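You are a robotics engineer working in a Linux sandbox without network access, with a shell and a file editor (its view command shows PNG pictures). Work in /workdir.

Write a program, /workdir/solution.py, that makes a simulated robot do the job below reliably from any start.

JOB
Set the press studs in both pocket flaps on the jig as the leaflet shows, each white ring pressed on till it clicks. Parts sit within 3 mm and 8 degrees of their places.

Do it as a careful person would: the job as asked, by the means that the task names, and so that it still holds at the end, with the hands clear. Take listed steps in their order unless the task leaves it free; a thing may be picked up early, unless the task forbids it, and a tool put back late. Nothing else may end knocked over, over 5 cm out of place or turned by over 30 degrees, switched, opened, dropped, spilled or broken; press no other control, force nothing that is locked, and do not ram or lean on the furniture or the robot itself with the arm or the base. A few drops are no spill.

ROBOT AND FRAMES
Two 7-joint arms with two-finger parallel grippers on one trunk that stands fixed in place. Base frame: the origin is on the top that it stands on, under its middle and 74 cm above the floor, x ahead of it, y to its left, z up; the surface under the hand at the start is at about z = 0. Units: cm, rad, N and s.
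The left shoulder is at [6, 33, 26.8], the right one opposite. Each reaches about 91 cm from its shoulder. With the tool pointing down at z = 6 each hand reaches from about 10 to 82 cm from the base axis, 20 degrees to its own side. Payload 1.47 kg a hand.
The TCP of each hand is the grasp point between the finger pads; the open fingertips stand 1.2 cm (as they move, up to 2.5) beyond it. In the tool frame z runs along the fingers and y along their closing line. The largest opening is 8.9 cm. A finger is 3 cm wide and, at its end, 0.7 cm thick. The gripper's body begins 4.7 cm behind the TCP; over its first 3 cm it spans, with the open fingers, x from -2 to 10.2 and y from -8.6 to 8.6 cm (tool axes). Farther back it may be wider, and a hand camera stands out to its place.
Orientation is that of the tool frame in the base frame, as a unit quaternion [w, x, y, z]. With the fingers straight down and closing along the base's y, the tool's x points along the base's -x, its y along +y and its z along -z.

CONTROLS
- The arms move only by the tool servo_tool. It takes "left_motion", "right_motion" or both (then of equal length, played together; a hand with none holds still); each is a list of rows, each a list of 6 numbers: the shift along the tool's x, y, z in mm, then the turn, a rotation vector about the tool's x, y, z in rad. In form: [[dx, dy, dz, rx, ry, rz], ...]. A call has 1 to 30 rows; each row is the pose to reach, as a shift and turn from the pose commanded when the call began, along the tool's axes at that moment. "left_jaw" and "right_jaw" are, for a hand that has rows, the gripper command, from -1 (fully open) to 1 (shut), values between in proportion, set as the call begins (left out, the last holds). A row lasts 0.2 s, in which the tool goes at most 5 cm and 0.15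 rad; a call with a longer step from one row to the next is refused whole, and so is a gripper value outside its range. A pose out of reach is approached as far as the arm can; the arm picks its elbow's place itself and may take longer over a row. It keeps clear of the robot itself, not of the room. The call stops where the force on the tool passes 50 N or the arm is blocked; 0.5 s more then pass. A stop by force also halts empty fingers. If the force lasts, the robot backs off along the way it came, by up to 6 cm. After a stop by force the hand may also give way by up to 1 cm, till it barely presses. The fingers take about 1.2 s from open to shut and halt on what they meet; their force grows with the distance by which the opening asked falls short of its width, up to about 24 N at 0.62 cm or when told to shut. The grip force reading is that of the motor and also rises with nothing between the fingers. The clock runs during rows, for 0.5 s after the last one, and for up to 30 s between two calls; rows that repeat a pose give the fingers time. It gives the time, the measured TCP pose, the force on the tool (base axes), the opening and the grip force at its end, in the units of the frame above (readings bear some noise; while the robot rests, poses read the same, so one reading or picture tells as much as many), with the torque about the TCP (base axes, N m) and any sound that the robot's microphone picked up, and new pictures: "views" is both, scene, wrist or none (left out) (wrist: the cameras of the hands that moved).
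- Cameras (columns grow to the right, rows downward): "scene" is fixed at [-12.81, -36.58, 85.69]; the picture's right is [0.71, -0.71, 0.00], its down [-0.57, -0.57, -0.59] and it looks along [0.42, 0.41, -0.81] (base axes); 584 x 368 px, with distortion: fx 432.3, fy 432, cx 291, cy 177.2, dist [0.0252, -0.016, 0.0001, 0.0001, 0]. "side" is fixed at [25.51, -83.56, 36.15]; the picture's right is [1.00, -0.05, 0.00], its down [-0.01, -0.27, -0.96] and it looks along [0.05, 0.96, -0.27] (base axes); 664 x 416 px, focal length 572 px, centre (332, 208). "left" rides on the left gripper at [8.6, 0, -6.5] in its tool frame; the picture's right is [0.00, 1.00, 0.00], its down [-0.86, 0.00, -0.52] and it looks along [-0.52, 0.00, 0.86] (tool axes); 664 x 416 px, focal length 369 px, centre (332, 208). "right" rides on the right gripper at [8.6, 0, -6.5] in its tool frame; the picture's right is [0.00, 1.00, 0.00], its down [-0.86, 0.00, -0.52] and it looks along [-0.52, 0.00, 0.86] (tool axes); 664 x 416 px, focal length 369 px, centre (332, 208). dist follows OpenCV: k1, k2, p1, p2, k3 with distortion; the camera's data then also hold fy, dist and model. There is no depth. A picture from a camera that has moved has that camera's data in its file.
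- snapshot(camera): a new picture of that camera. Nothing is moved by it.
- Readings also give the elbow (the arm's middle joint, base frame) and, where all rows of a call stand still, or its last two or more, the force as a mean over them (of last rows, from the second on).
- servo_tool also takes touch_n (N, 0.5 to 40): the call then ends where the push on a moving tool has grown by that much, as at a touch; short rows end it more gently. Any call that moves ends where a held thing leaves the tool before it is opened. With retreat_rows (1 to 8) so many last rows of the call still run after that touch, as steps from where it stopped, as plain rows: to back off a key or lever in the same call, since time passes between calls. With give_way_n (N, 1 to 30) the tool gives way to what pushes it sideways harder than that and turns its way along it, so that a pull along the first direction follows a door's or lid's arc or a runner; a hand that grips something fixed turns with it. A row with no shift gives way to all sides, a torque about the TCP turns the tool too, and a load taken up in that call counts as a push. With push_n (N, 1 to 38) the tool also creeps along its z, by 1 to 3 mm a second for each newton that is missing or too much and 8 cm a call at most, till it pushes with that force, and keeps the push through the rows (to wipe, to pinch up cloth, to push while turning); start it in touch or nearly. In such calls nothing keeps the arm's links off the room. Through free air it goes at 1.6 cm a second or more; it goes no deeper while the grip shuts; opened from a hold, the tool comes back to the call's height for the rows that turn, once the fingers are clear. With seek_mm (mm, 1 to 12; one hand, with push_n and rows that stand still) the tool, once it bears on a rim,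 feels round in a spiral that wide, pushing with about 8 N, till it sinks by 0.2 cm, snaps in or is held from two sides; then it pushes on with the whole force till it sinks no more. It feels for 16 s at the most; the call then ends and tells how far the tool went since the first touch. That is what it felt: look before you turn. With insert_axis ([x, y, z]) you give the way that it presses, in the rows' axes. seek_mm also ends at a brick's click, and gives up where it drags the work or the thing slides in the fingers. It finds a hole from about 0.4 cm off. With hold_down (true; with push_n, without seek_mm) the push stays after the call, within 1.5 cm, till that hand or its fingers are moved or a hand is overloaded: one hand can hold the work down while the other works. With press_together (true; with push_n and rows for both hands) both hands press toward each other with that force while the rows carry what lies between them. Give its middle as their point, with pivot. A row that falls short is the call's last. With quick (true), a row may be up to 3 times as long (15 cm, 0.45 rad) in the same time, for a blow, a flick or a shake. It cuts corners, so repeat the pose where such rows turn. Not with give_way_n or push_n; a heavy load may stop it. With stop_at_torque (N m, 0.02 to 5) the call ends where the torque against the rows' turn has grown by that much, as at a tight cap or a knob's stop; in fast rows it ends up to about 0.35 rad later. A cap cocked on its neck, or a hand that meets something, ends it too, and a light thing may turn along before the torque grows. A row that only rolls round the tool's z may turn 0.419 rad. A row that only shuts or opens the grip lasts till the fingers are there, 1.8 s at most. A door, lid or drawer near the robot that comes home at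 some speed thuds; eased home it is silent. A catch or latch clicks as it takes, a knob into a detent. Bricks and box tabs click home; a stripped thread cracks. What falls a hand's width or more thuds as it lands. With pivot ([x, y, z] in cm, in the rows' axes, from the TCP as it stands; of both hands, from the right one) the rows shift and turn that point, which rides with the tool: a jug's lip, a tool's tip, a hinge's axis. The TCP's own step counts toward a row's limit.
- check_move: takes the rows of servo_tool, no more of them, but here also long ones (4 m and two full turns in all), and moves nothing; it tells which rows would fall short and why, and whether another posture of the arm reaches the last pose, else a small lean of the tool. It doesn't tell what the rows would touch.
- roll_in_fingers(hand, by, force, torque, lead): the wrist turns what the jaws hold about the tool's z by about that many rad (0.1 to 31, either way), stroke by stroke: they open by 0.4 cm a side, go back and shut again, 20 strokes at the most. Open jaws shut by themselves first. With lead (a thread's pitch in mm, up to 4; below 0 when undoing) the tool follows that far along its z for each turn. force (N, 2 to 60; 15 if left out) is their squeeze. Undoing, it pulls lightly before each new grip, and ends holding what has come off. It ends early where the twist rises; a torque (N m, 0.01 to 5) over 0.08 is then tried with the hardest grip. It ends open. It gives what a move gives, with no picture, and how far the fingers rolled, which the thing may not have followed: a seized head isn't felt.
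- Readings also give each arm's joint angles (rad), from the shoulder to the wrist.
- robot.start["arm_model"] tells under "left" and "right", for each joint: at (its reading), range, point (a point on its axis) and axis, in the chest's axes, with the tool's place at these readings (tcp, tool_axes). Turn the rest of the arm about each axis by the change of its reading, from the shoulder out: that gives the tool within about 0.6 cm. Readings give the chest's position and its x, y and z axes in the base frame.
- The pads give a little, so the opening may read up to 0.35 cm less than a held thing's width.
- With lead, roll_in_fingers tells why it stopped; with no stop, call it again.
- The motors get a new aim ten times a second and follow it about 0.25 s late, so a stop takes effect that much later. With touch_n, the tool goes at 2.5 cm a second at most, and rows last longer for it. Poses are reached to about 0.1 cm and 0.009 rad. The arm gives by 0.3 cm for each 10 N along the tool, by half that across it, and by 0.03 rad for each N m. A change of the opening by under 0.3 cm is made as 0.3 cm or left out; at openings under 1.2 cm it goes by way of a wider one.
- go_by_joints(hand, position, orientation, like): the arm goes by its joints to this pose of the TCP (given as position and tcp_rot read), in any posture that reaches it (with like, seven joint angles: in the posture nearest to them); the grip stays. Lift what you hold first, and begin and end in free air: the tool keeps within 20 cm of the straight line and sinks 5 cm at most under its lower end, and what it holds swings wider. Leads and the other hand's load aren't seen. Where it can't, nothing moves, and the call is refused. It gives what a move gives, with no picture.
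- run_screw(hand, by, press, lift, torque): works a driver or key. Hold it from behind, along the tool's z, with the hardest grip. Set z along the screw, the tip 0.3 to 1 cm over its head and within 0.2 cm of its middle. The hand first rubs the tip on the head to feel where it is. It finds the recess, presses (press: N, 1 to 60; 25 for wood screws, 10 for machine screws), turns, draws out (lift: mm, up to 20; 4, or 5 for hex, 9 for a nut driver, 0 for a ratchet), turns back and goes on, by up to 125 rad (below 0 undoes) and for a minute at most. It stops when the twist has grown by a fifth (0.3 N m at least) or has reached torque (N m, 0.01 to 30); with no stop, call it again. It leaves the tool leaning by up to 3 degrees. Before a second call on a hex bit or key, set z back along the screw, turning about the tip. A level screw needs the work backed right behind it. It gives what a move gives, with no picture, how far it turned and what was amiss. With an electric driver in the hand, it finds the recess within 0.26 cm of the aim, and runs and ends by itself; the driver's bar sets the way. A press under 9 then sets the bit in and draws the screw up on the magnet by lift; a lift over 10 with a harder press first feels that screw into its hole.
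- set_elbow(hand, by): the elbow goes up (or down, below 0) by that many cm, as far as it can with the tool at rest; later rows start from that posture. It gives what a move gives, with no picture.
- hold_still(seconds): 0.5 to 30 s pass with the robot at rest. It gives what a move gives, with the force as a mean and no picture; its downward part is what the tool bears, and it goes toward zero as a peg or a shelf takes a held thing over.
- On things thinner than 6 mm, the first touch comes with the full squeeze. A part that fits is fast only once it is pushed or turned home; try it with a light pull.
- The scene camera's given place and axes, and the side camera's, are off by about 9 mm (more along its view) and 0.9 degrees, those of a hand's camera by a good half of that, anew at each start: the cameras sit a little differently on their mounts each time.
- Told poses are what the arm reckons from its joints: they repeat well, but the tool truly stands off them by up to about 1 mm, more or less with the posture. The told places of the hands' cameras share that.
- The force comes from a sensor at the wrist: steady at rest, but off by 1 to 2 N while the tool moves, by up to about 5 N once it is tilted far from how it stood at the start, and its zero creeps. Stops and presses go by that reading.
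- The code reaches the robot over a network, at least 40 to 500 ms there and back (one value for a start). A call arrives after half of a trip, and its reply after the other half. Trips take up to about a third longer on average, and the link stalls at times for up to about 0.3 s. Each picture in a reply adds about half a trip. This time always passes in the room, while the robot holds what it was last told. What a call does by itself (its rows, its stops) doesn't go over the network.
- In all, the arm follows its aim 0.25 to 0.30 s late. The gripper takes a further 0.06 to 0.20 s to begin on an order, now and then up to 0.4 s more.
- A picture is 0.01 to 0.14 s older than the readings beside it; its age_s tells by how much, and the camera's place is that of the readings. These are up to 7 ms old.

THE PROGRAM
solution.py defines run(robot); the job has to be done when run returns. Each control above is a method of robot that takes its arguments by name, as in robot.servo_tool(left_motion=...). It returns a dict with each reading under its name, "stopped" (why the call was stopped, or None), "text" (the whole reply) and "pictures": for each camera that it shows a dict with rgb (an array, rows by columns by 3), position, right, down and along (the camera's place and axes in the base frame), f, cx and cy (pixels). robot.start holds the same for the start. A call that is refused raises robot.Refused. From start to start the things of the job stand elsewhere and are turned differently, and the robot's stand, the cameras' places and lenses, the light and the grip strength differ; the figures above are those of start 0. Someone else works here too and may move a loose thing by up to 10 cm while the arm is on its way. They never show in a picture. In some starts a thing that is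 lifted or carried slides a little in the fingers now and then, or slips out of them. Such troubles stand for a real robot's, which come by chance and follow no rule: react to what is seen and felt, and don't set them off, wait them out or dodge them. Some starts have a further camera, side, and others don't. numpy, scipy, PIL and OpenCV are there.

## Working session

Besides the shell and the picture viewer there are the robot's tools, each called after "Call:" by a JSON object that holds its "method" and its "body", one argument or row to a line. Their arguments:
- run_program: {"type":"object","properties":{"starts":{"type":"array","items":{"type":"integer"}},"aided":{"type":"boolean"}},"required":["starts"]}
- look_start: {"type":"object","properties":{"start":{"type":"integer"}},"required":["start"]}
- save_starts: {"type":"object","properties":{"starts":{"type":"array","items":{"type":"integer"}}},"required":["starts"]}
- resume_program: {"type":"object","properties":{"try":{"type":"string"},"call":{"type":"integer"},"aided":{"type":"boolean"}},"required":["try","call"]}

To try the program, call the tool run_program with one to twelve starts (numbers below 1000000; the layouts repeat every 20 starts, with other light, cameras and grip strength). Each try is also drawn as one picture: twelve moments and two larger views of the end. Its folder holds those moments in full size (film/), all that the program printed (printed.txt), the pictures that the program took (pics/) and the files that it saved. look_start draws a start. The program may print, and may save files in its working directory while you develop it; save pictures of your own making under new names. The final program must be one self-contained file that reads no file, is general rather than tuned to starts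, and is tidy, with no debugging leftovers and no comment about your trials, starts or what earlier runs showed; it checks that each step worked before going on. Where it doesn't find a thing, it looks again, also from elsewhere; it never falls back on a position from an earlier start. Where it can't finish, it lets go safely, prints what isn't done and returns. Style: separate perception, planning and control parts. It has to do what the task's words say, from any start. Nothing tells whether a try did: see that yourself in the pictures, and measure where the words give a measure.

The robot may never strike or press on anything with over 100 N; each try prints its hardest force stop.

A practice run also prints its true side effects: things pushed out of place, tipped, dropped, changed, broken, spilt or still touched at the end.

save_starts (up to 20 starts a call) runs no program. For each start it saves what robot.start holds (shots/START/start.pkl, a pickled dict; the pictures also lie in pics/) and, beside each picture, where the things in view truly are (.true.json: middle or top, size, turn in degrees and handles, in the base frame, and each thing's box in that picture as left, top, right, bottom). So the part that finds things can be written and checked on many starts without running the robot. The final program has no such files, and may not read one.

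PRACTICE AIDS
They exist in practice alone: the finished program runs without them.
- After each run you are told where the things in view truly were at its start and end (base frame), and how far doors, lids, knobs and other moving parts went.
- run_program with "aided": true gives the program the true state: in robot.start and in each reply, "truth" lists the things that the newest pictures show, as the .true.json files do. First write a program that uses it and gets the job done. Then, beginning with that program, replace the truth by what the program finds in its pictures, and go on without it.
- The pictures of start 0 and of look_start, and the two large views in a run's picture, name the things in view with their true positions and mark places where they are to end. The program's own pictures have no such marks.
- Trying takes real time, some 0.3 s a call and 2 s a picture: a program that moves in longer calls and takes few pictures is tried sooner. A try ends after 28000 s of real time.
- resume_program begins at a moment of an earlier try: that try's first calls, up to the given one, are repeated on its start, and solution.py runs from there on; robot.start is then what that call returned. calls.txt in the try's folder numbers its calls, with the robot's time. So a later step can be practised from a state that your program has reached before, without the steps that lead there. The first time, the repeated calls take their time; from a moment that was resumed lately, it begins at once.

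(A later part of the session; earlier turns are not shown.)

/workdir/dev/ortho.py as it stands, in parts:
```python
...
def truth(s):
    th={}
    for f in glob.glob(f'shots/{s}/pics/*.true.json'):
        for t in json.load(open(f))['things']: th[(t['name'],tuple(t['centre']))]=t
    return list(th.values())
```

View /workdir/tmp/s.png

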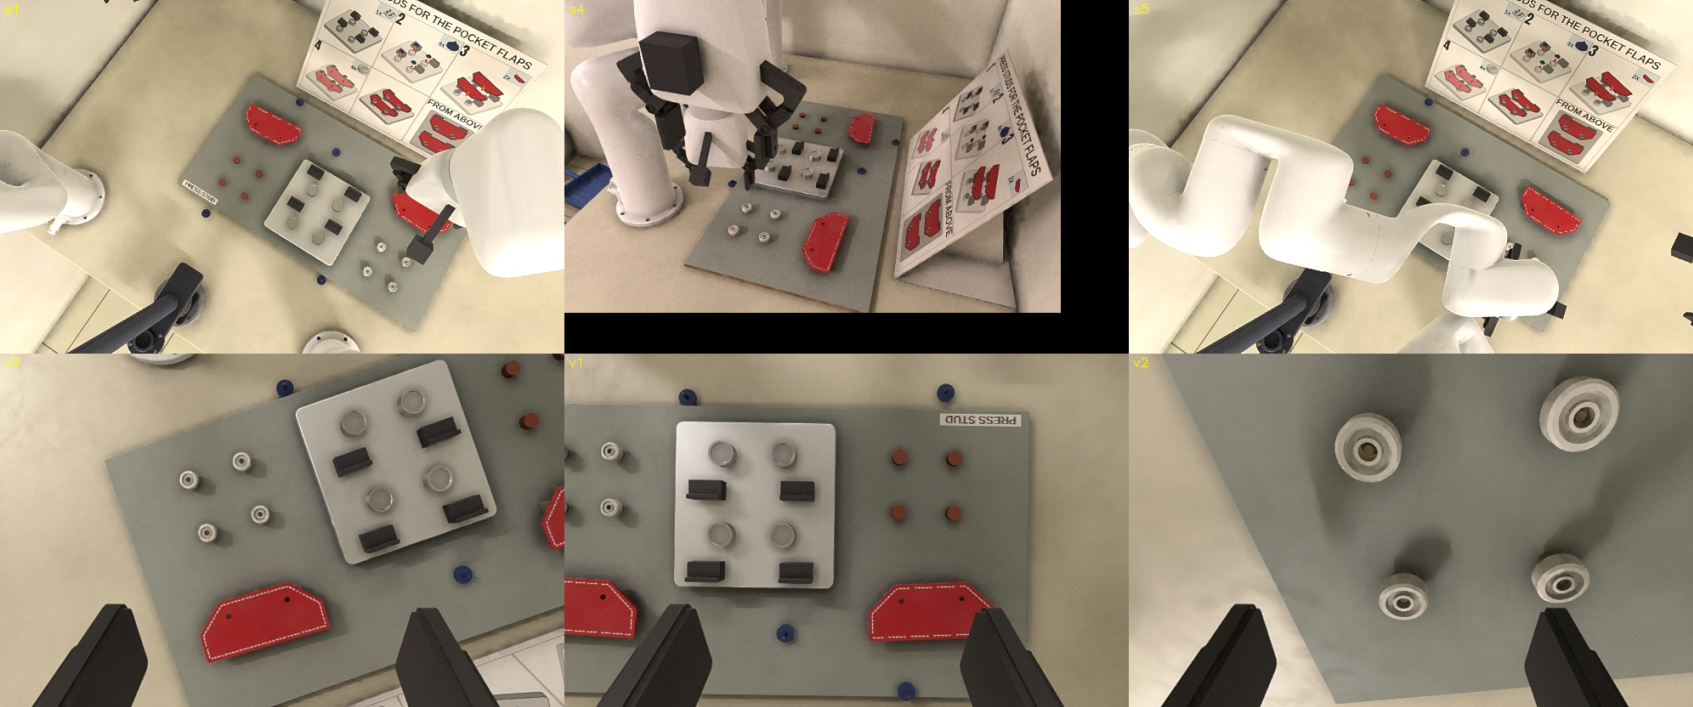

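```bash
cd /workdir; ls; ls dev runs; cat dev/base.py; cat dev/geo.py
```

```text
dev
pics
runs
shots
solution.py
start0
tmp
dev:
ba1.py
ba2.py
base.py
crop.py
ex1.py
ex2.py
ex3.py
ex4.py
geo.py
ortho.py
sheet.py

runs:
002_start0
003_start0
004_start0
005_start16
import numpy as np, cv2, pickle, os
from scipy.spatial.transform import Rotation as Rot

DOWN = np.array([[-1., 0, 0], [0, 1, 0], [0, 0, -1]])
def Rz(a): return Rot.from_rotvec([0, 0, a]).as_matrix()
def Ry(a): return Rot.from_rotvec([0, a, 0]).as_matrix()
def Rx(a): return Rot.from_rotvec([a, 0, 0]).as_matrix()
def quat_R(q): return Rot.from_quat([q[1], q[2], q[3], q[0]]).as_matrix()

class Bot:
    def __init__(s, robot):
        s.r = robot; s.last = robot.start; s.log = []
    def pose(s, h):
        return np.array(s.last[h + '_position'], float), quat_R(s.last[h + '_tcp_rot'])
    def rows(s, h, p, R, step=4.0, turn=0.13):
        p0, R0 = s.pose(h)
        d = R0.T @ (np.asarray(p, float) - p0); w = Rot.from_matrix(R0.T @ R).as_rotvec()
        n = max(1, int(np.ceil(max(np.linalg.norm(d) / step, np.linalg.norm(w) / turn))))
        return [list(map(float, np.r_[d * 10, w] * (i + 1) / n)) for i in range(n)]
    def move(s, h, p, R=None, jaw=None, step=4.0, **kw):
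        if R is None: R = s.pose(h)[1]
        while True:
            rows = s.rows(h, p, R, step)
            a = {h + '_motion': rows[:30]}
            if jaw is not None: a[h + '_jaw'] = jaw
            s.last = s.r.servo_tool(**a, **kw)
            if len(rows) <= 30 or s.last['stopped']: break
        q, Q = s.pose(h)
        print('move', h, np.round(p, 2), '->', q, 'err', np.round(q - p, 2), round(float(np.linalg.norm(Rot.from_matrix(Q.T @ R).as_rotvec())), 4), s.last['stopped'], 'F', s.last[h + '_contact_force'], 't', s.last['clock'])
        return s.last
    def jaw(s, h, j, n=1):
        s.last = s.r.servo_tool(**{h + '_motion': [[0] * 6] * n, h + '_jaw': j})
        print('jaw', h, j, s.last[h + '_opening'], s.last[h + '_grasp_force'], 't', s.last['clock'])
    def snap(s, cam, tag=''):
        r = s.r.snapshot(camera=cam)
        rec = dict(r['pictures'][cam]); rec['tag'] = tag; rec['cam'] = cam
        rec['read'] = {k: v for k, v in s.last.items() if k not in ('pictures', 'arm_model')}
        rec['truth'] = r.get('truth')
        s.log.append(rec)
        return rec
    def save(s):
        pickle.dump(s.log, open('log.pkl', 'wb'))
import pickle, cv2, numpy as np, sys
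from scipy.spatial.transform import Rotation as Rot
from scipy.optimize import least_squares
from scipy.ndimage import map_coordinates, gaussian_filter1d
def Rz(a): return Rot.from_rotvec([0, 0, a]).as_matrix()
def quat_R(q): return Rot.from_quat([q[1], q[2], q[3], q[0]]).as_matrix()
def ext(w): return np.interp(w,[0,.8,2,3.1,4.4,5.8,7.3,8.9],[2.43,2.49,2.5,2.45,2.35,2.13,1.76,1.23])
def box(x0,x1,y0,y1,z0,z1): return np.array([[x,y,z] for x in(x0,x1) for y in(y0,y1) for z in(z0,z1)],float)
def circle(r,z,c=(0,0),n=36):
    a=np.arange(n)*2*np.pi/n; return np.c_[c[0]+r*np.cos(a),c[1]+r*np.sin(a),np.full(n,z)]
def lathe(prof,c=(0,0)): return np.vstack([circle(r,z,c) for r,z in prof])
class View:
    def __init__(s,rec):
        s.rec=rec; s.p0=np.array(rec['position']); A=np.array([rec['right'],rec['down'],rec['along']]); U,_,V=np.linalg.svd(A); s.A0=U@V
        s.f=rec['f']; s.c=np.array([rec['cx']-.5,rec['cy']-.5]); s.set(np.zeros(6))
        L=np.log(rec['rgb'].astype(np.float32)+8)
        s.ch={'lum':L.mean(2),'red':L[...,0]-L[...,1],'blue':L[...,2]-(L[...,0]+L[...,1])/2}
        s.ch['lin']=rec['rgb'].astype(np.float32).mean(2)/100
        h=rec['cam']; s.tp=np.array(rec['read'][h+'_position']); s.tR=quat_R(rec['read'][h+'_tcp_rot']); s.w=rec['read'][h+'_opening']
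        s.mask=np.zeros(rec['rgb'].shape[:2],np.uint8)
        for sg in(-1,1):
            e=ext(s.w)
            for B in (box(-1.8,1.8,sg*(s.w/2-.5),sg*(s.w/2+1.2),-2,e+.5),box(-1.8,1.8,sg*(s.w/2),sg*(s.w/2+2.6),-3,e-2.5)):
                cv2.fillConvexPoly(s.mask,cv2.convexHull(s.proj(s.tp+B@s.tR.T).astype(np.int32)),1)
    def set(s,m):
        s.p=s.p0+m[:3]@s.A0; s.A=Rot.from_rotvec(m[3:6]).as_matrix()@s.A0
    def proj(s,X):
        d=(X-s.p)@s.A.T; return s.c+s.f*d[...,:2]/d[...,2:]
def outline(v,solids,marks,step=3,occl=(),usemask=True):
    """returns ia, ib, t, normals, is_mark in the stacked vertex array"""
    V=np.vstack(list(solids)+list(marks)); uv=v.proj(V); out=[]; o=0; hulls=[]; loops=[]
    for k,S in enumerate(list(solids)+list(marks)):
        idx=o+cv2.convexHull(uv[o:o+len(S)].astype(np.float32),returnPoints=False)[:,0]; o+=len(S); loops.append(idx)
        if k<len(solids): hulls.append(uv[idx].astype(np.float32))
    hulls+=[cv2.convexHull(v.proj(S).astype(np.float32))[:,0] for S in occl]
    for k,idx in enumerate(loops):
        P=uv[idx]; E=np.roll(P,-1,0)-P; l=np.linalg.norm(E,axis=1); cum=np.r_[0,np.cumsum(l)]
        for d in np.arange(step/2,cum[-1],step):
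            j=np.searchsorted(cum,d)-1; t=(d-cum[j])/l[j]; q=P[j]+t*E[j]
            if l[j]>12 and min(t,1-t)*l[j]<4: continue
            n=np.array([E[j,1],-E[j,0]])/l[j]
            if n@(q-P.mean(0))<0: n=-n
            if not(6<q[0]<657 and 6<q[1]<409) or (usemask and v.mask[int(q[1]),int(q[0])]): continue
            if any(i!=k and (k<len(solids) or i>=len(solids)) and cv2.pointPolygonTest(H,tuple(map(float,q+n)),True)>-.5 for i,H in enumerate(hulls)): continue
            out.append((idx[j],idx[(j+1)%len(idx)],t,n[0],n[1],k))
    return np.array(out).reshape(-1,6)
def pts(V,O): 
    return V[O[:,0].astype(int)]*(1-O[:,2:3])+V[O[:,1].astype(int)]*O[:,2:3]
def edges(img,uv,n,pol,reach):
    s=np.arange(-reach-1,reach+1.01,.25); t=np.c_[-n[:,1],n[:,0]]
    P=uv[:,None,None]+n[:,None,None]*s[None,:,None,None]+t[:,None,None]*np.array([-1,0,1.])[None,None,:,None]
    pr=map_coordinates(img,[P[...,1],P[...,0]],order=1,mode='nearest').mean(2)
    g=gaussian_filter1d(pr,2.5,axis=1,order=1,mode='nearest')*4
    g=np.where(pol[:,None]==0,abs(g),g*pol[:,None])
    k=np.argmax(g[:,4:-4],1)+4; r=np.arange(len(k)); a,b,c=g[r,k-1],g[r,k],g[r,k+1]
    return s[k]+.25*np.clip(.5*(a-c)/np.minimum(a-2*b+c,-1e-9),-1,1),b
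def draw(v,sets,sc=2):
    im=cv2.resize(v.rec['rgb'][:,:,::-1],None,fx=sc,fy=sc,interpolation=cv2.INTER_CUBIC)
    for uv in sets:
        for q in uv: cv2.circle(im,(int(round((q[0]+.5)*sc-.5)),int(round((q[1]+.5)*sc-.5))),0,(0,255,0),-1)
    return im
```

```bash
cd /workdir; cat dev/ba2.py; cat dev/ex3.py; cat dev/ortho.py; cat dev/sheet.py
```

```text
from ba1 import *
P0=pickle.load(open('tmp/P.pkl','rb')); M={k:v for k,v in P0.items() if k[0]=='m'}
def crop(v,G,obs,X,sc=4,h=200):
    im=draw(v,[v.proj(pts(np.vstack(G[gi][0]+G[gi][1]),O)) for w,gi,O,q in obs if w is v],sc)
    u,w=((v.proj(np.array(X))+.5)*sc).astype(int); im=cv2.copyMakeBorder(im,h,h,h,h,0); return im[w:w+2*h,u:u+2*h]
ims=[]
print('FLAP')
def flap(P):
    R=Rz(P['yaw']); T=lambda V:V@R.T+[P['x'],P['y'],0]
    poly=np.array([[P['b'],P['w']],[P['b'],-P['w']],[P['s'],-P['w']],[P['f'],-P['c']],[P['f'],P['c']],[P['s'],P['w']]])
    S=np.vstack([np.c_[poly,np.full(6,z)] for z in(P['z']-P['t'],P['z'])])
    return [([T(S)],[],'red',-1),([],[T(circle(P['hr'],P['z'],(0,s*P['hy']))) for s in(-1,1)],'red',1)]
vs=[View(L[t]) for t in('f1','f2','f3','f4')]
P=dict(M,x=35.85,y=-23.45,yaw=-.05,b=4.3,w=6.6,s=1.3,f=-1.6,c=3.7,z=2.55,t=.24,hr=.3,hy=3.2)
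solve(P,['x','y','yaw'],vs,flap,[10,6]); obs=solve(P,'x y yaw b w s f c z t hr hy'.split(),vs,flap,[5,3,3,2])
ims+=[crop(vs[2],flap(P),obs,[36,-20,2.5])]
print('CAP')
def cap(P):
    c=(P['x'],P['y']); z=P['z']
    return [([lathe([(P['r'],z),(P['r'],z+P['t'])],c),lathe([(P['pr'],z+P['t']),(P['pr'],z+P['ph']),(P['tr'],z+P['h'])],c)],[],'blue',-1)]
vs=[View(L[t]) for t in('c1','c2','c3','c4','c5','c6')]
P=dict(M,x=26.7,y=17,z=1.7,r=1,t=.2,pr=.24,ph=1.1,tr=.1,h=1.4)
solve(P,['x','y','z'],vs,cap,[8,4]); obs=solve(P,'x y z r t pr ph h'.split(),vs,cap,[3,2,2])
ims+=[crop(vs[i],cap(P),obs,[26.7,17,2.2]) for i in(2,5)]
print('RING')
def ring(P):
    G=[]
    for c in((P['x'],P['y']),(P['x'],P['y']-6)):
        z=P['z']
        G+=[([lathe([(P['r'],z),(P['r'],z+P['h']-.08),(P['r']-.08,z+P['h'])],c)],[],'lum',-1),([],[circle(P['hr'],z+P['hz'],c)],'lum',1),([],[circle(P['gr'],z+P['h'],c)],'lum',1),([],[circle(P['br'],z+P['hz'],c)],'lum',-1)]
    return G
vs=[View(L[t]) for t in('r1','r2','f1','f2','f3')]
P=dict(M,x=26.7,y=-20,z=1.5,r=.95,h=.8,hr=.28,hz=.75,gr=.68,br=.4)
solve(P,['x','y','z'],vs,ring,[3,2]); obs=solve(P,'x y z r h hr hz gr br'.split(),vs,ring,[2,2,1.5])
ims+=[crop(vs[i],ring(P),obs,[26.7,-20,2]) for i in(0,1,4)]
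print('PLATE')
def plate(P):
    R=Rz(P['yaw']); T=lambda V:V@R.T+[P['x'],P['y'],0]
    return [([],[T(box(P['a'],P['b'],-P['w'],P['w'],2.3,2.3)[::2])],'lum',-1)]
vs=[View(L['a%d'%i]) for i in range(0,9)]
P=dict(M,x=26.2,y=-4.5,yaw=0,a=-8.8,b=8.8,w=8.5); solve(P,['a','b','w','y','yaw'],vs,plate,[5,3])
print('PEG')
def peg(P): return [([lathe([(P['r'],.9),(P['r'],P['z'])],(P['x']+a,P['y']+b))],[],'red',-1) for a,b in((0,0),(0,6),(6,0))]
vs=[View(L[t]) for t in('c1','c2','c3','c4','c5','c6')]
P=dict(M,x=20.7,y=11,z=1.7,r=.75); obs=solve(P,['x','y','z','r'],vs,peg,[5,3])
print('DIE inner')
def die(P): return [([],[circle(P['r'],P['z'],(P['x']+a,P['y']+b))],'lum',0) for a in(0,8.4) for b in(-3.2,3.2)]
vs=[View(L['a%d'%i]) for i in range(1,9)]
P=dict(M,x=21.03,y=-4.5,z=3.4,r=1.05); obs=solve(P,['x','y','z','r'],vs,die,[2,2])
P.update(z=3.5,r=1.08); ims+=[crop(vs[2],die(P),obs,[29.4,-7.7,3.4]),crop(vs[5],die(P),obs,[21,-7.7,3.4])]
sheet(ims,4,'tmp/s.png')
def T(yaw, pitch=0): return Rz(np.radians(yaw)) @ Ry(-np.radians(pitch)) @ DOWN
def J(w): return 1 - 2 * w / 8.89
def run(robot):
    b = Bot(robot); h = 'right'
    def show(h): print('   q', b.last[h + '_joint angles'], 'elbow', b.last[h + '_elbow'])
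    def fine(p, R):
        for i in range(3):
            b.move(h, p, R)
            q, Q = b.pose(h)
            if np.linalg.norm(q - p) < 0.025: break
    def down(depth, n, tag, **kw):
        b.last = robot.servo_tool(**{h + '_motion': [[0, 0, (i + 1) * depth * 10 / n, 0, 0, 0] for i in range(n)]}, **kw)
        print('down', tag, b.last[h + '_position'], b.last[h + '_contact_force'], b.last[h+'_opening'], b.last['stopped'], 't', b.last['clock'])
        print('     ', [l for l in b.last['text'].split('\n') if not l.startswith(('left', 'right', 'chest', 'clock', 'stopped'))], [k for k in b.last if not k.startswith(('left', 'right', 'chest'))])
    try:
        b.move('left', [40, 33, 36], T(60)); show('left')
        b.move(h, [26, -4.5, 14], T(0), jaw=J(1.6))
        p0, R0 = b.pose(h)
        for d in ([0,0,0],[0.3,0,0],[-0.3,0,0],[0,0.5,0],[0,0,5],[0,0,5],[0,0,-10],[0,0,0],[0,0,20],[0,0,-20],[0,-0.5,0]):
            b.last = robot.servo_tool(right_motion=[list(map(float, d)) + [0, 0, 0]])
            print('step', d, np.round(R0.T @ (b.pose(h)[0] - p0) * 10, 2), b.last['right_tcp_rot'])
        # caps
        for k, (c, z0, d) in enumerate((((26.7, 17.0), 1.7, (21.0, -1.3)), ((43.7, 13.9), 0.9, (21.0, -7.7)))):
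            b.move(h, [c[0] + .7, c[1], 9], T(0), jaw=J(1.6))
            fine([c[0] + .7, c[1], z0 + 2.5 + 2.0], T(0)); b.snap(h, 'pre%d' % k)
            fine([c[0] + .7, c[1], z0 + 2.5 + 0.5], T(0))
            b.jaw(h, 1); print(b.last[h + '_contact_force']); b.snap(h, 'grip%d' % k)
            b.move(h, [c[0] + .7, c[1], 9], T(0)); b.snap(h, 'held%d' % k); print(b.last[h + '_opening'])
            b.move(h, [d[0] + .7, d[1], 9], T(0))
            fine([d[0] + .7, d[1], 3.3 + 3 + .6], T(0)); b.snap(h, 'over%d' % k)
            down(1.0, 10, 'cap', touch_n=3.0); b.snap(h, 'in%d' % k)
            b.jaw(h, J(1.6)); b.move(h, [d[0] + 2, d[1], 9], T(0)); b.snap(h, 'done%d' % k)
        # flap
        b.move(h, [37.2, -23.5, 10], T(-93), jaw=J(7.2)); b.snap(h, 'fpre')
        fine([37.2, -23.5, 2.3 + 2.1 - 0.45], T(-93))
        for w in (6.3, 5.95, 5.6):
            b.jaw(h, J(w)); print(b.last[h + '_contact_force'])
        b.snap(h, 'fgrip')
        b.move(h, [37.2, -23.5, 9], T(-93)); b.snap(h, 'fheld'); print(b.last[h + '_opening'], b.last[h + '_contact_force'])
        b.move(h, [22.3, -4.5, 9], T(-90))
        fine([22.3, -4.5, 4.7 + 1.65 + .4], T(-90)); b.snap(h, 'fover')
        down(2.0, 16, 'flap', touch_n=3.0); b.snap(h, 'fin')
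        b.jaw(h, J(6.8)); b.move(h, [22.3, -4.5, 9], T(-90)); b.snap(h, 'fdone')
        # rings
        for k, (c, d) in enumerate((((26.7, -20.0), (21.0, -1.3)), ((26.7, -26.0), (21.0, -7.7)))):
            b.move(h, [c[0], c[1], 9], T(-90), jaw=J(3.0)); show(h)
            fine([c[0], c[1], 1.5 + 2.5 + 0.25], T(-90)); b.snap(h, 'rpre%d' % k)
            b.jaw(h, 1); print(b.last[h + '_contact_force'])
            b.move(h, [c[0], c[1], 9], T(-90)); b.snap(h, 'rheld%d' % k); print(b.last[h + '_opening'])
            b.move(h, [d[0], d[1], 9], T(-90))
            fine([d[0], d[1], 4.7 + 2.75 + .4], T(-90)); b.snap(h, 'rover%d' % k)
            down(1.6, 16, 'ring', touch_n=3.0); b.snap(h, 'rin%d' % k)
            for i in range(10):
                down(0.15, 2, 'press')
                if b.last[h + '_contact_force'][2] > 34: break
            b.snap(h, 'rpressed%d' % k)
            p, R = b.pose(h); b.move(h, p + [0, 0, 0.9], R)
            b.jaw(h, J(3.0)); b.move(h, [d[0], d[1], 9], T(-90)); b.snap(h, 'rdone%d' % k)
    finally:
        b.save()
import pickle,cv2,numpy as np,sys,json,glob
def project(p,X):
    d=X-np.asarray(p['position']); z=d@np.asarray(p['along']); x=d@np.asarray(p['right'])/z; y=d@np.asarray(p['down'])/z
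    if p.get('dist') is not None:
        k1,k2,p1,p2,k3=p['dist'][:5]; r2=x*x+y*y; g=1+k1*r2+k2*r2*r2+k3*r2**3
        x,y=x*g+2*p1*x*y+p2*(r2+2*x*x),y*g+p1*(r2+2*y*y)+2*p2*x*y
    return np.stack([p['cx']+p['f']*x,p['cy']+p.get('fy',p['f'])*y],-1)
def ortho(p,x0,x1,y0,y1,z,s):
    xs=np.arange(x1,x0,-1/s); ys=np.arange(y1,y0,-1/s)
    X=np.stack(list(np.meshgrid(xs,ys,indexing='ij'))+[np.full((len(xs),len(ys)),z)],-1)
    uv=project(p,X).astype(np.float32)
    return cv2.remap(p['rgb'],uv[...,0],uv[...,1],cv2.INTER_CUBIC)
def truth(s):
    th={}
    for f in glob.glob(f'shots/{s}/pics/*.true.json'):
        for t in json.load(open(f))['things']: th[(t['name'],tuple(t['centre']))]=t
    return list(th.values())
import sys,pickle,cv2,numpy as np
def sheet(ims,cols,out,scale=1):
    h=max(i.shape[0] for i in ims); w=max(i.shape[1] for i in ims)
    rows=(len(ims)+cols-1)//cols
    S=np.zeros((rows*h,cols*w,3),np.uint8)
    for k,i in enumerate(ims): S[k//cols*h:k//cols*h+i.shape[0],k%cols*w:k%cols*w+i.shape[1]]=i
    if scale!=1: S=cv2.resize(S,None,fx=scale,fy=scale,interpolation=cv2.INTER_CUBIC if scale>1 else cv2.INTER_AREA)
    cv2.imwrite(out,S)
if __name__=='__main__':
    L=pickle.load(open(sys.argv[1]+'/log.pkl','rb'))
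    tags=sys.argv[4:]
    ims=[]
    for t in tags:
        rot=t.endswith('^'); t=t.rstrip('^')
        for r in L:
            if r['tag']==t:
                im=np.ascontiguousarray(r['rgb'][:,:,::-1])
                if rot: im=np.ascontiguousarray(im[::-1,::-1])
                cv2.putText(im,t,(5,15),0,0.5,(0,255,255)); ims.append(im)
    sheet(ims,int(sys.argv[2]),'tmp/s.png',float(sys.argv[3]))
```

View /workdir/start0/pics/000_scene.png

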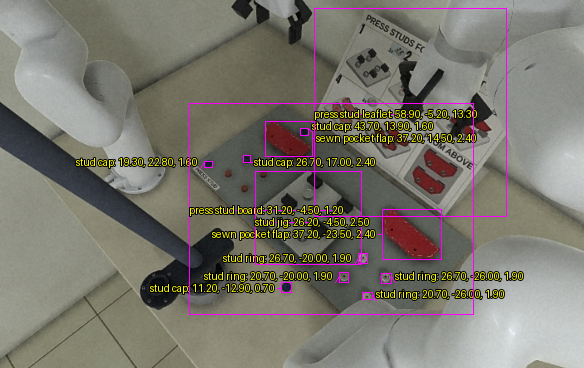

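```bash
cd /workdir; cat dev/ba1.py; cat dev/ex4.py; python3 dev/sheet.py runs/004_start0 3 1 pre0 held0 over0 done1 fpre fover fdone rpre0 rover0 rdone1 rheld1 rpressed1; python3 - <<'E'
import sys; sys.path.insert(0,'dev')
from ortho import *
for s in range(20):
    T=truth(s)
    B=[t for t in T if 'board' in t['name']][0]['centre']
    print(s,B[:2],[tuple(t['centre']) for t in T if t['name']=='stud cap'])
print(T)
E
```

```text
from geo import *
from sheet import sheet
L={r['tag']:r for r in pickle.load(open('runs/003_start0/log.pkl','rb'))}
vs=[View(L['a%d'%i]) for i in range(0,9)]
P=dict(x=26.2,y=-4.5,yaw=0,m0=0,m1=0,m2=0,m3=0,m4=0,m5=0,dx0=-5.6,pitch=8.3,dy=3.2,dz=3.5,ro=1.35,ri=1.08,rx0=2.8,rx1=4.4,rx2=4.9,ry0=2.9,ry1=6.3,rz=3.5,sz=4.15,pz=2.3,px0=-8.8,px1=8.4,py=8.5,pe=2.2)
def model(P):
    R=Rz(P['yaw']); T=lambda V:V@R.T+[P['x'],P['y'],0]
    G=[]
    for i in(0,1):
        for s in(-1,1):
            x=P['dx0']+i*P['pitch']
            G.append(([T(box(x+P['rx0'],x+P['rx1'],s*P['ry0'],s*P['ry1'],P['pz'],P['rz'])),T(box(x+P['rx1'],x+P['rx2'],s*P['ry0'],s*P['ry1'],P['pz'],P['sz']))],[],'lin',1))
            G.append(([],[T(circle(P['ro'],P['dz'],(x,s*P['dy'])))],'lum',0))
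    return G
def solve(P,free,vs,model,reaches):
  for reach in reaches:
    obs=[]
    m=np.array([P['m%d'%i] for i in range(6)]); G=model(P)
    for v in vs:
        v.set(m)
        for gi,(so,ma,ch,pol) in enumerate(G):
            if pol==0 and reach>3: continue
            O=outline(v,so,ma)
            if not len(O): continue
            uv=v.proj(pts(np.vstack(so+ma),O)); off,st=edges(v.ch[ch],uv,O[:,3:5],np.full(len(O),pol),reach)
            ok=st>0.02; obs.append((v,gi,O[ok],(uv+O[:,3:5]*off[:,None])[ok]))
    def res(x):
        Q=dict(P); Q.update(zip(free,x)); G=model(Q); m=np.array([Q['m%d'%i] for i in range(6)])
        for v in vs: v.set(m)
        VV=[np.vstack(g[0]+g[1]) for g in G]
        return np.concatenate([((v.proj(pts(VV[gi],O))-q)*O[:,3:5]).sum(1) for v,gi,O,q in obs])
    r=least_squares(res,[P[k] for k in free],loss='cauchy',f_scale=max(.4,reach/5),max_nfev=15); P.update(zip(free,r.x)); res(r.x)
    print(reach,len(r.fun),np.median(abs(r.fun)).round(3))
  print({k:round(float(v),3) for k,v in P.items()})
  return obs
if __name__=='__main__':
    base=['x','y','yaw']+['m%d'%i for i in range(6)]
    solve(P,base,vs,model,[20,12,8])
    obs=solve(P,base+'pitch ry0 ry1 rx1 rx2 sz rz'.split(),vs,model,[8,5,4])
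    obs=solve(P,base+'pitch ry0 ry1 rx0 rx1 rx2 sz rz dy dz ro'.split(),vs,model,[3,3,2,2])
    pickle.dump(P,open('tmp/P.pkl','wb'))
    G=model(P)
    sheet([draw(v,[v.proj(pts(np.vstack(G[gi][0]+G[gi][1]),O)) for w,gi,O,q in obs if w is v])[0:700,200:1100] for v in (vs[1],vs[3],vs[4],vs[6])],2,'tmp/s.png')
def T(yaw, pitch=0): return Rz(np.radians(yaw)) @ Ry(-np.radians(pitch)) @ DOWN
def J(w): return 1 - 2 * w / 8.89
def run(robot):
    b = Bot(robot)
    def show(h): print('   q', b.last[h + '_joint angles'], 'elbow', b.last[h + '_elbow'])
    def go(h, p, yaw, pitch=0):
        s = 1 if h == 'left' else -1
        psi = np.arctan2(p[1] - s * 33, p[0] - 6)
        rel = (s * (np.radians(yaw) - psi)) % (2 * np.pi)
        like = [-s * psi, 0, 0, 2.2, 0, 0.9, rel - np.pi]
        q = Rot.from_matrix(T(yaw, pitch)).as_quat()
        t0 = b.last['clock']
        try:
            b.last = robot.go_by_joints(hand=h, position=list(map(float, p)), orientation=[float(q[3]), *map(float, q[:3])], like=list(map(float, like)))
            print('go', h, p, yaw, b.last[h + '_position'], b.last['stopped'], round(b.last['clock'] - t0, 1), [l for l in b.last['text'].split('\n') if not l.startswith(('left', 'right', 'chest', 'clock'))]); show(h)
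        except robot.Refused as e:
            print('refused', h, p, yaw, e)
    def check(h, tgt, yaw):
        p0, R0 = b.pose(h)
        row = list(map(float, np.r_[R0.T @ (np.array(tgt) - p0) * 10, Rot.from_matrix(R0.T @ T(yaw)).as_rotvec()]))
        print('check', h, tgt, yaw, robot.check_move(**{h + '_motion': [row]})['text'])
    try:
        go('left', [40, 27, 40], 60); b.snap('scene', 's0'); b.snap('side', 's1')
        go('right', [31, -14.5, 14], -45)
        for tgt in ([30.4, 33.8, 3.9], [30.4, 33.8, 8.5], [42.2, 24.5, 8.5], [19, 27, 3], [11.2, -12.9, 3], [13.4, 5, 3], [12.8, -2.8, 3]):
            for yaw in (0, -90, -170): check('right', tgt, yaw)
        go('right', [35, -52, 35], -90); b.snap('scene', 's2'); b.snap('side', 's3')
        go('left', [31, -14.5, 14], 0)
        for tgt in ([20.7, -31, 4.2], [20.7, -25, 4.2], [25.7, -36, 4.2], [25.7, -36, 8.5], [19.1, -22.8, 3]):
            for yaw in (-40, 0, 45, 90, 135, 170): check('left', tgt, yaw)
        b.move('left', [22, -31, 9], T(100)); show('left'); b.snap('scene', 's4'); b.snap('side', 's5')
        b.move('left', [31, -11, 9], T(0)); show('left')
        b.move('left', [36, -14, 9], T(150)); show('left')
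        b.move('left', [36, -14, 20], T(60)); show('left')
        go('left', [40, 27, 40], 60)
        go('right', [38, -30, 26], -20, -31); b.snap('right', 'v0')
        b.move('right', [38, -5, 26], T(0, -31)); show('right'); b.snap('right', 'v1')
        b.move('right', [25.7, -36, 9], T(-100)); show('right'); b.snap('side', 's6')
        b.move('right', [25.7, -36, 5], T(-100)); show('right'); b.snap('right', 'v2')
        b.move('right', [31, -14, 9], T(0)); show('right')
    finally:
        b.save()
0 [31.2, -4.5] [(19.3, 22.8, 1.6), (11.2, -12.9, 0.7), (26.7, 17.0, 2.4), (43.7, 13.9, 1.6)]
1 [31.2, -4.5] [(23.3, 14.8, 1.6), (11.7, 8.9, 0.7), (29.5, 12.4, 1.6), (43.0, -5.5, 1.6)]
2 [36.2, 0.5] [(18.5, -0.7, 0.7), (28.6, 27.6, 1.6), (49.3, 17.0, 1.6), (49.3, 10.3, 1.6)]
3 [31.2, -4.5] [(17.7, 16.0, 1.6), (25.0, 17.5, 1.6), (43.6, -6.1, 1.6), (38.8, 1.9, 1.6)]
4 [36.2, -4.5] [(25.4, 23.8, 1.6), (19.3, 17.8, 1.0), (50.7, 14.2, 1.6), (32.5, 15.8, 2.0)]
5 [36.2, -9.5] [(16.5, 13.7, 0.7), (21.3, -25.9, 1.6), (49.1, 1.1, 1.6), (46.3, -15.8, 1.6)]
6 [31.2, 0.5] [(17.1, 21.7, 1.6), (13.4, 5.0, 0.7), (28.6, 20.8, 1.6), (44.8, 6.1, 1.6)]
7 [36.2, 0.5] [(16.1, 10.9, 0.7), (31.1, 24.2, 1.6), (43.3, 9.8, 1.6), (32.1, 20.2, 1.9)]
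8 [31.2, -9.5] [(24.2, 10.3, 1.6), (13.3, 14.8, 0.5), (40.0, -0.7, 1.6), (28.2, -20.8, 1.6)]
9 [36.2, -9.5] [(19.2, 16.7, 1.0), (16.5, -15.0, 0.7), (44.5, -2.3, 1.6), (46.0, -17.8, 1.6)]
10 [31.2, 0.5] [(24.1, 22.0, 1.6), (16.2, 12.2, 1.6), (45.5, 22.3, 1.6), (29.8, 13.6, 1.6)]
11 [31.2, -9.5] [(17.9, 2.4, 1.6), (24.4, 17.3, 1.6), (46.1, 0.0, 1.6), (45.7, -12.0, 1.6)]
12 [36.2, 0.5] [(17.0, 1.0, 0.7), (21.5, 13.5, 1.6), (48.4, 9.9, 1.6), (44.6, 1.2, 1.6)]
13 [36.2, 5.5] [(18.6, -1.0, 0.7), (24.0, 24.2, 1.6), (36.2, 22.9, 1.6), (45.4, 10.5, 1.6)]
14 [31.2, -4.5] [(24.6, 24.4, 1.6), (12.8, -2.8, 0.7), (29.4, 11.1, 1.6), (40.2, 0.6, 1.6)]
15 [36.2, 5.5] [(30.4, 33.8, 1.6), (25.8, 31.0, 1.6), (49.4, 13.2, 1.6), (49.6, 20.4, 1.6)]
16 [36.2, -14.5] [(18.1, 6.3, 0.7), (19.1, -22.8, 0.7), (51.4, 2.2, 1.6), (45.2, -11.2, 1.6)]
17 [36.2, 0.5] [(16.6, -6.2, 0.7), (19.2, -15.2, 1.0), (49.5, 3.8, 1.6), (46.4, -2.8, 1.6)]
18 [36.2, 0.5] [(18.8, 13.2, 0.7), (19.0, 26.9, 0.7), (51.4, 3.7, 1.6), (31.4, 13.1, 1.6)]
19 [36.2, 0.5] [(17.9, 15.5, 0.7), (25.1, 12.4, 1.6), (31.7, 22.0, 2.4), (36.4, 20.3, 1.6)]
[{'name': 'sewn pocket flap', 'centre': [42.2, 19.5, 2.4], 'size': [13.5, 5.9, 0.2], 'yaw': -87.0, 'tilt': 0, 'foot_top_z': [2.3, 2.6], 'box': [210, 86, 338, 147]}, {'name': 'sewn pocket flap', 'centre': [42.2, -18.5, 2.4], 'size': [13.5, 5.9, 0.2], 'yaw': -93.0, 'tilt': 0, 'foot_top_z': [2.3, 2.6]}, {'name': 'stud cap', 'centre': [17.9, 15.5, 0.7], 'size': [2.0, 2.0, 1.4], 'yaw': -108.0, 'tilt': 0, 'foot_top_z': [0.0, 1.4]}, {'name': 'stud cap', 'centre': [25.1, 12.4, 1.6], 'size': [2.0, 2.0, 1.4], 'yaw': 100.0, 'tilt': 0, 'foot_top_z': [0.9, 2.3]}, {'name': 'stud cap', 'centre': [31.7, 22.0, 2.4], 'size': [2.0, 2.0, 1.4], 'yaw': -90.0, 'tilt': 0, 'foot_top_z': [1.7, 3.1], 'box': [280,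 0, 301, 16]}, {'name': 'stud cap', 'centre': [36.4, 20.3, 1.6], 'size': [2.0, 2.0, 1.4], 'yaw': -86.0, 'tilt': 0, 'foot_top_z': [0.9, 2.3], 'box': [267, 46, 287, 67]}, {'name': 'stud ring', 'centre': [25.7, -15.0, 1.9], 'size': [1.9, 1.9, 0.8], 'yaw': -90.0, 'tilt': 0, 'foot_top_z': [1.5, 2.3]}, {'name': 'stud ring', 'centre': [25.7, -21.0, 1.9], 'size': [1.9, 1.9, 0.8], 'yaw': -90.0, 'tilt': 0, 'foot_top_z': [1.5, 2.3]}, {'name': 'stud ring', 'centre': [31.7, -15.0, 1.9], 'size': [1.9, 1.9, 0.8], 'yaw': -90.0, 'tilt': 0, 'foot_top_z': [1.5, 2.3]}, {'name': 'stud ring', 'centre': [31.7, -21.0, 1.9], 'size': [1.9, 1.9, 0.8], 'yaw': -90.0, 'tilt': 0, 'foot_top_z': [1.5, 2.3]}, {'name': 'stud jig', 'centre': [31.2, 0.5, 2.5], 'size': [17.0, 17.6, 3.2], 'yaw': -90.0, 'tilt': 0, 'foot_top_z': [0.9, 4.2], 'box': [0, 0, 172, 98]}, {'name': 'press stud board', 'centre': [36.2, 0.5, 1.2], 'size': [60.0, 32.0, 2.3], 'yaw': -90.0, 'tilt': 0, 'foot_top_z': [0.0, 2.3], 'box': [0, 0, 380, 196]}, {'name': 'press stud leaflet', 'centre': [64.4, -2.0, 13.3], 'size': [42.0, 19.3, 26.5], 'yaw': -91.0, 'tilt': 0, 'foot_top_z': [0.0, 26.5], 'box': [0, 210, 290, 416]}]
```

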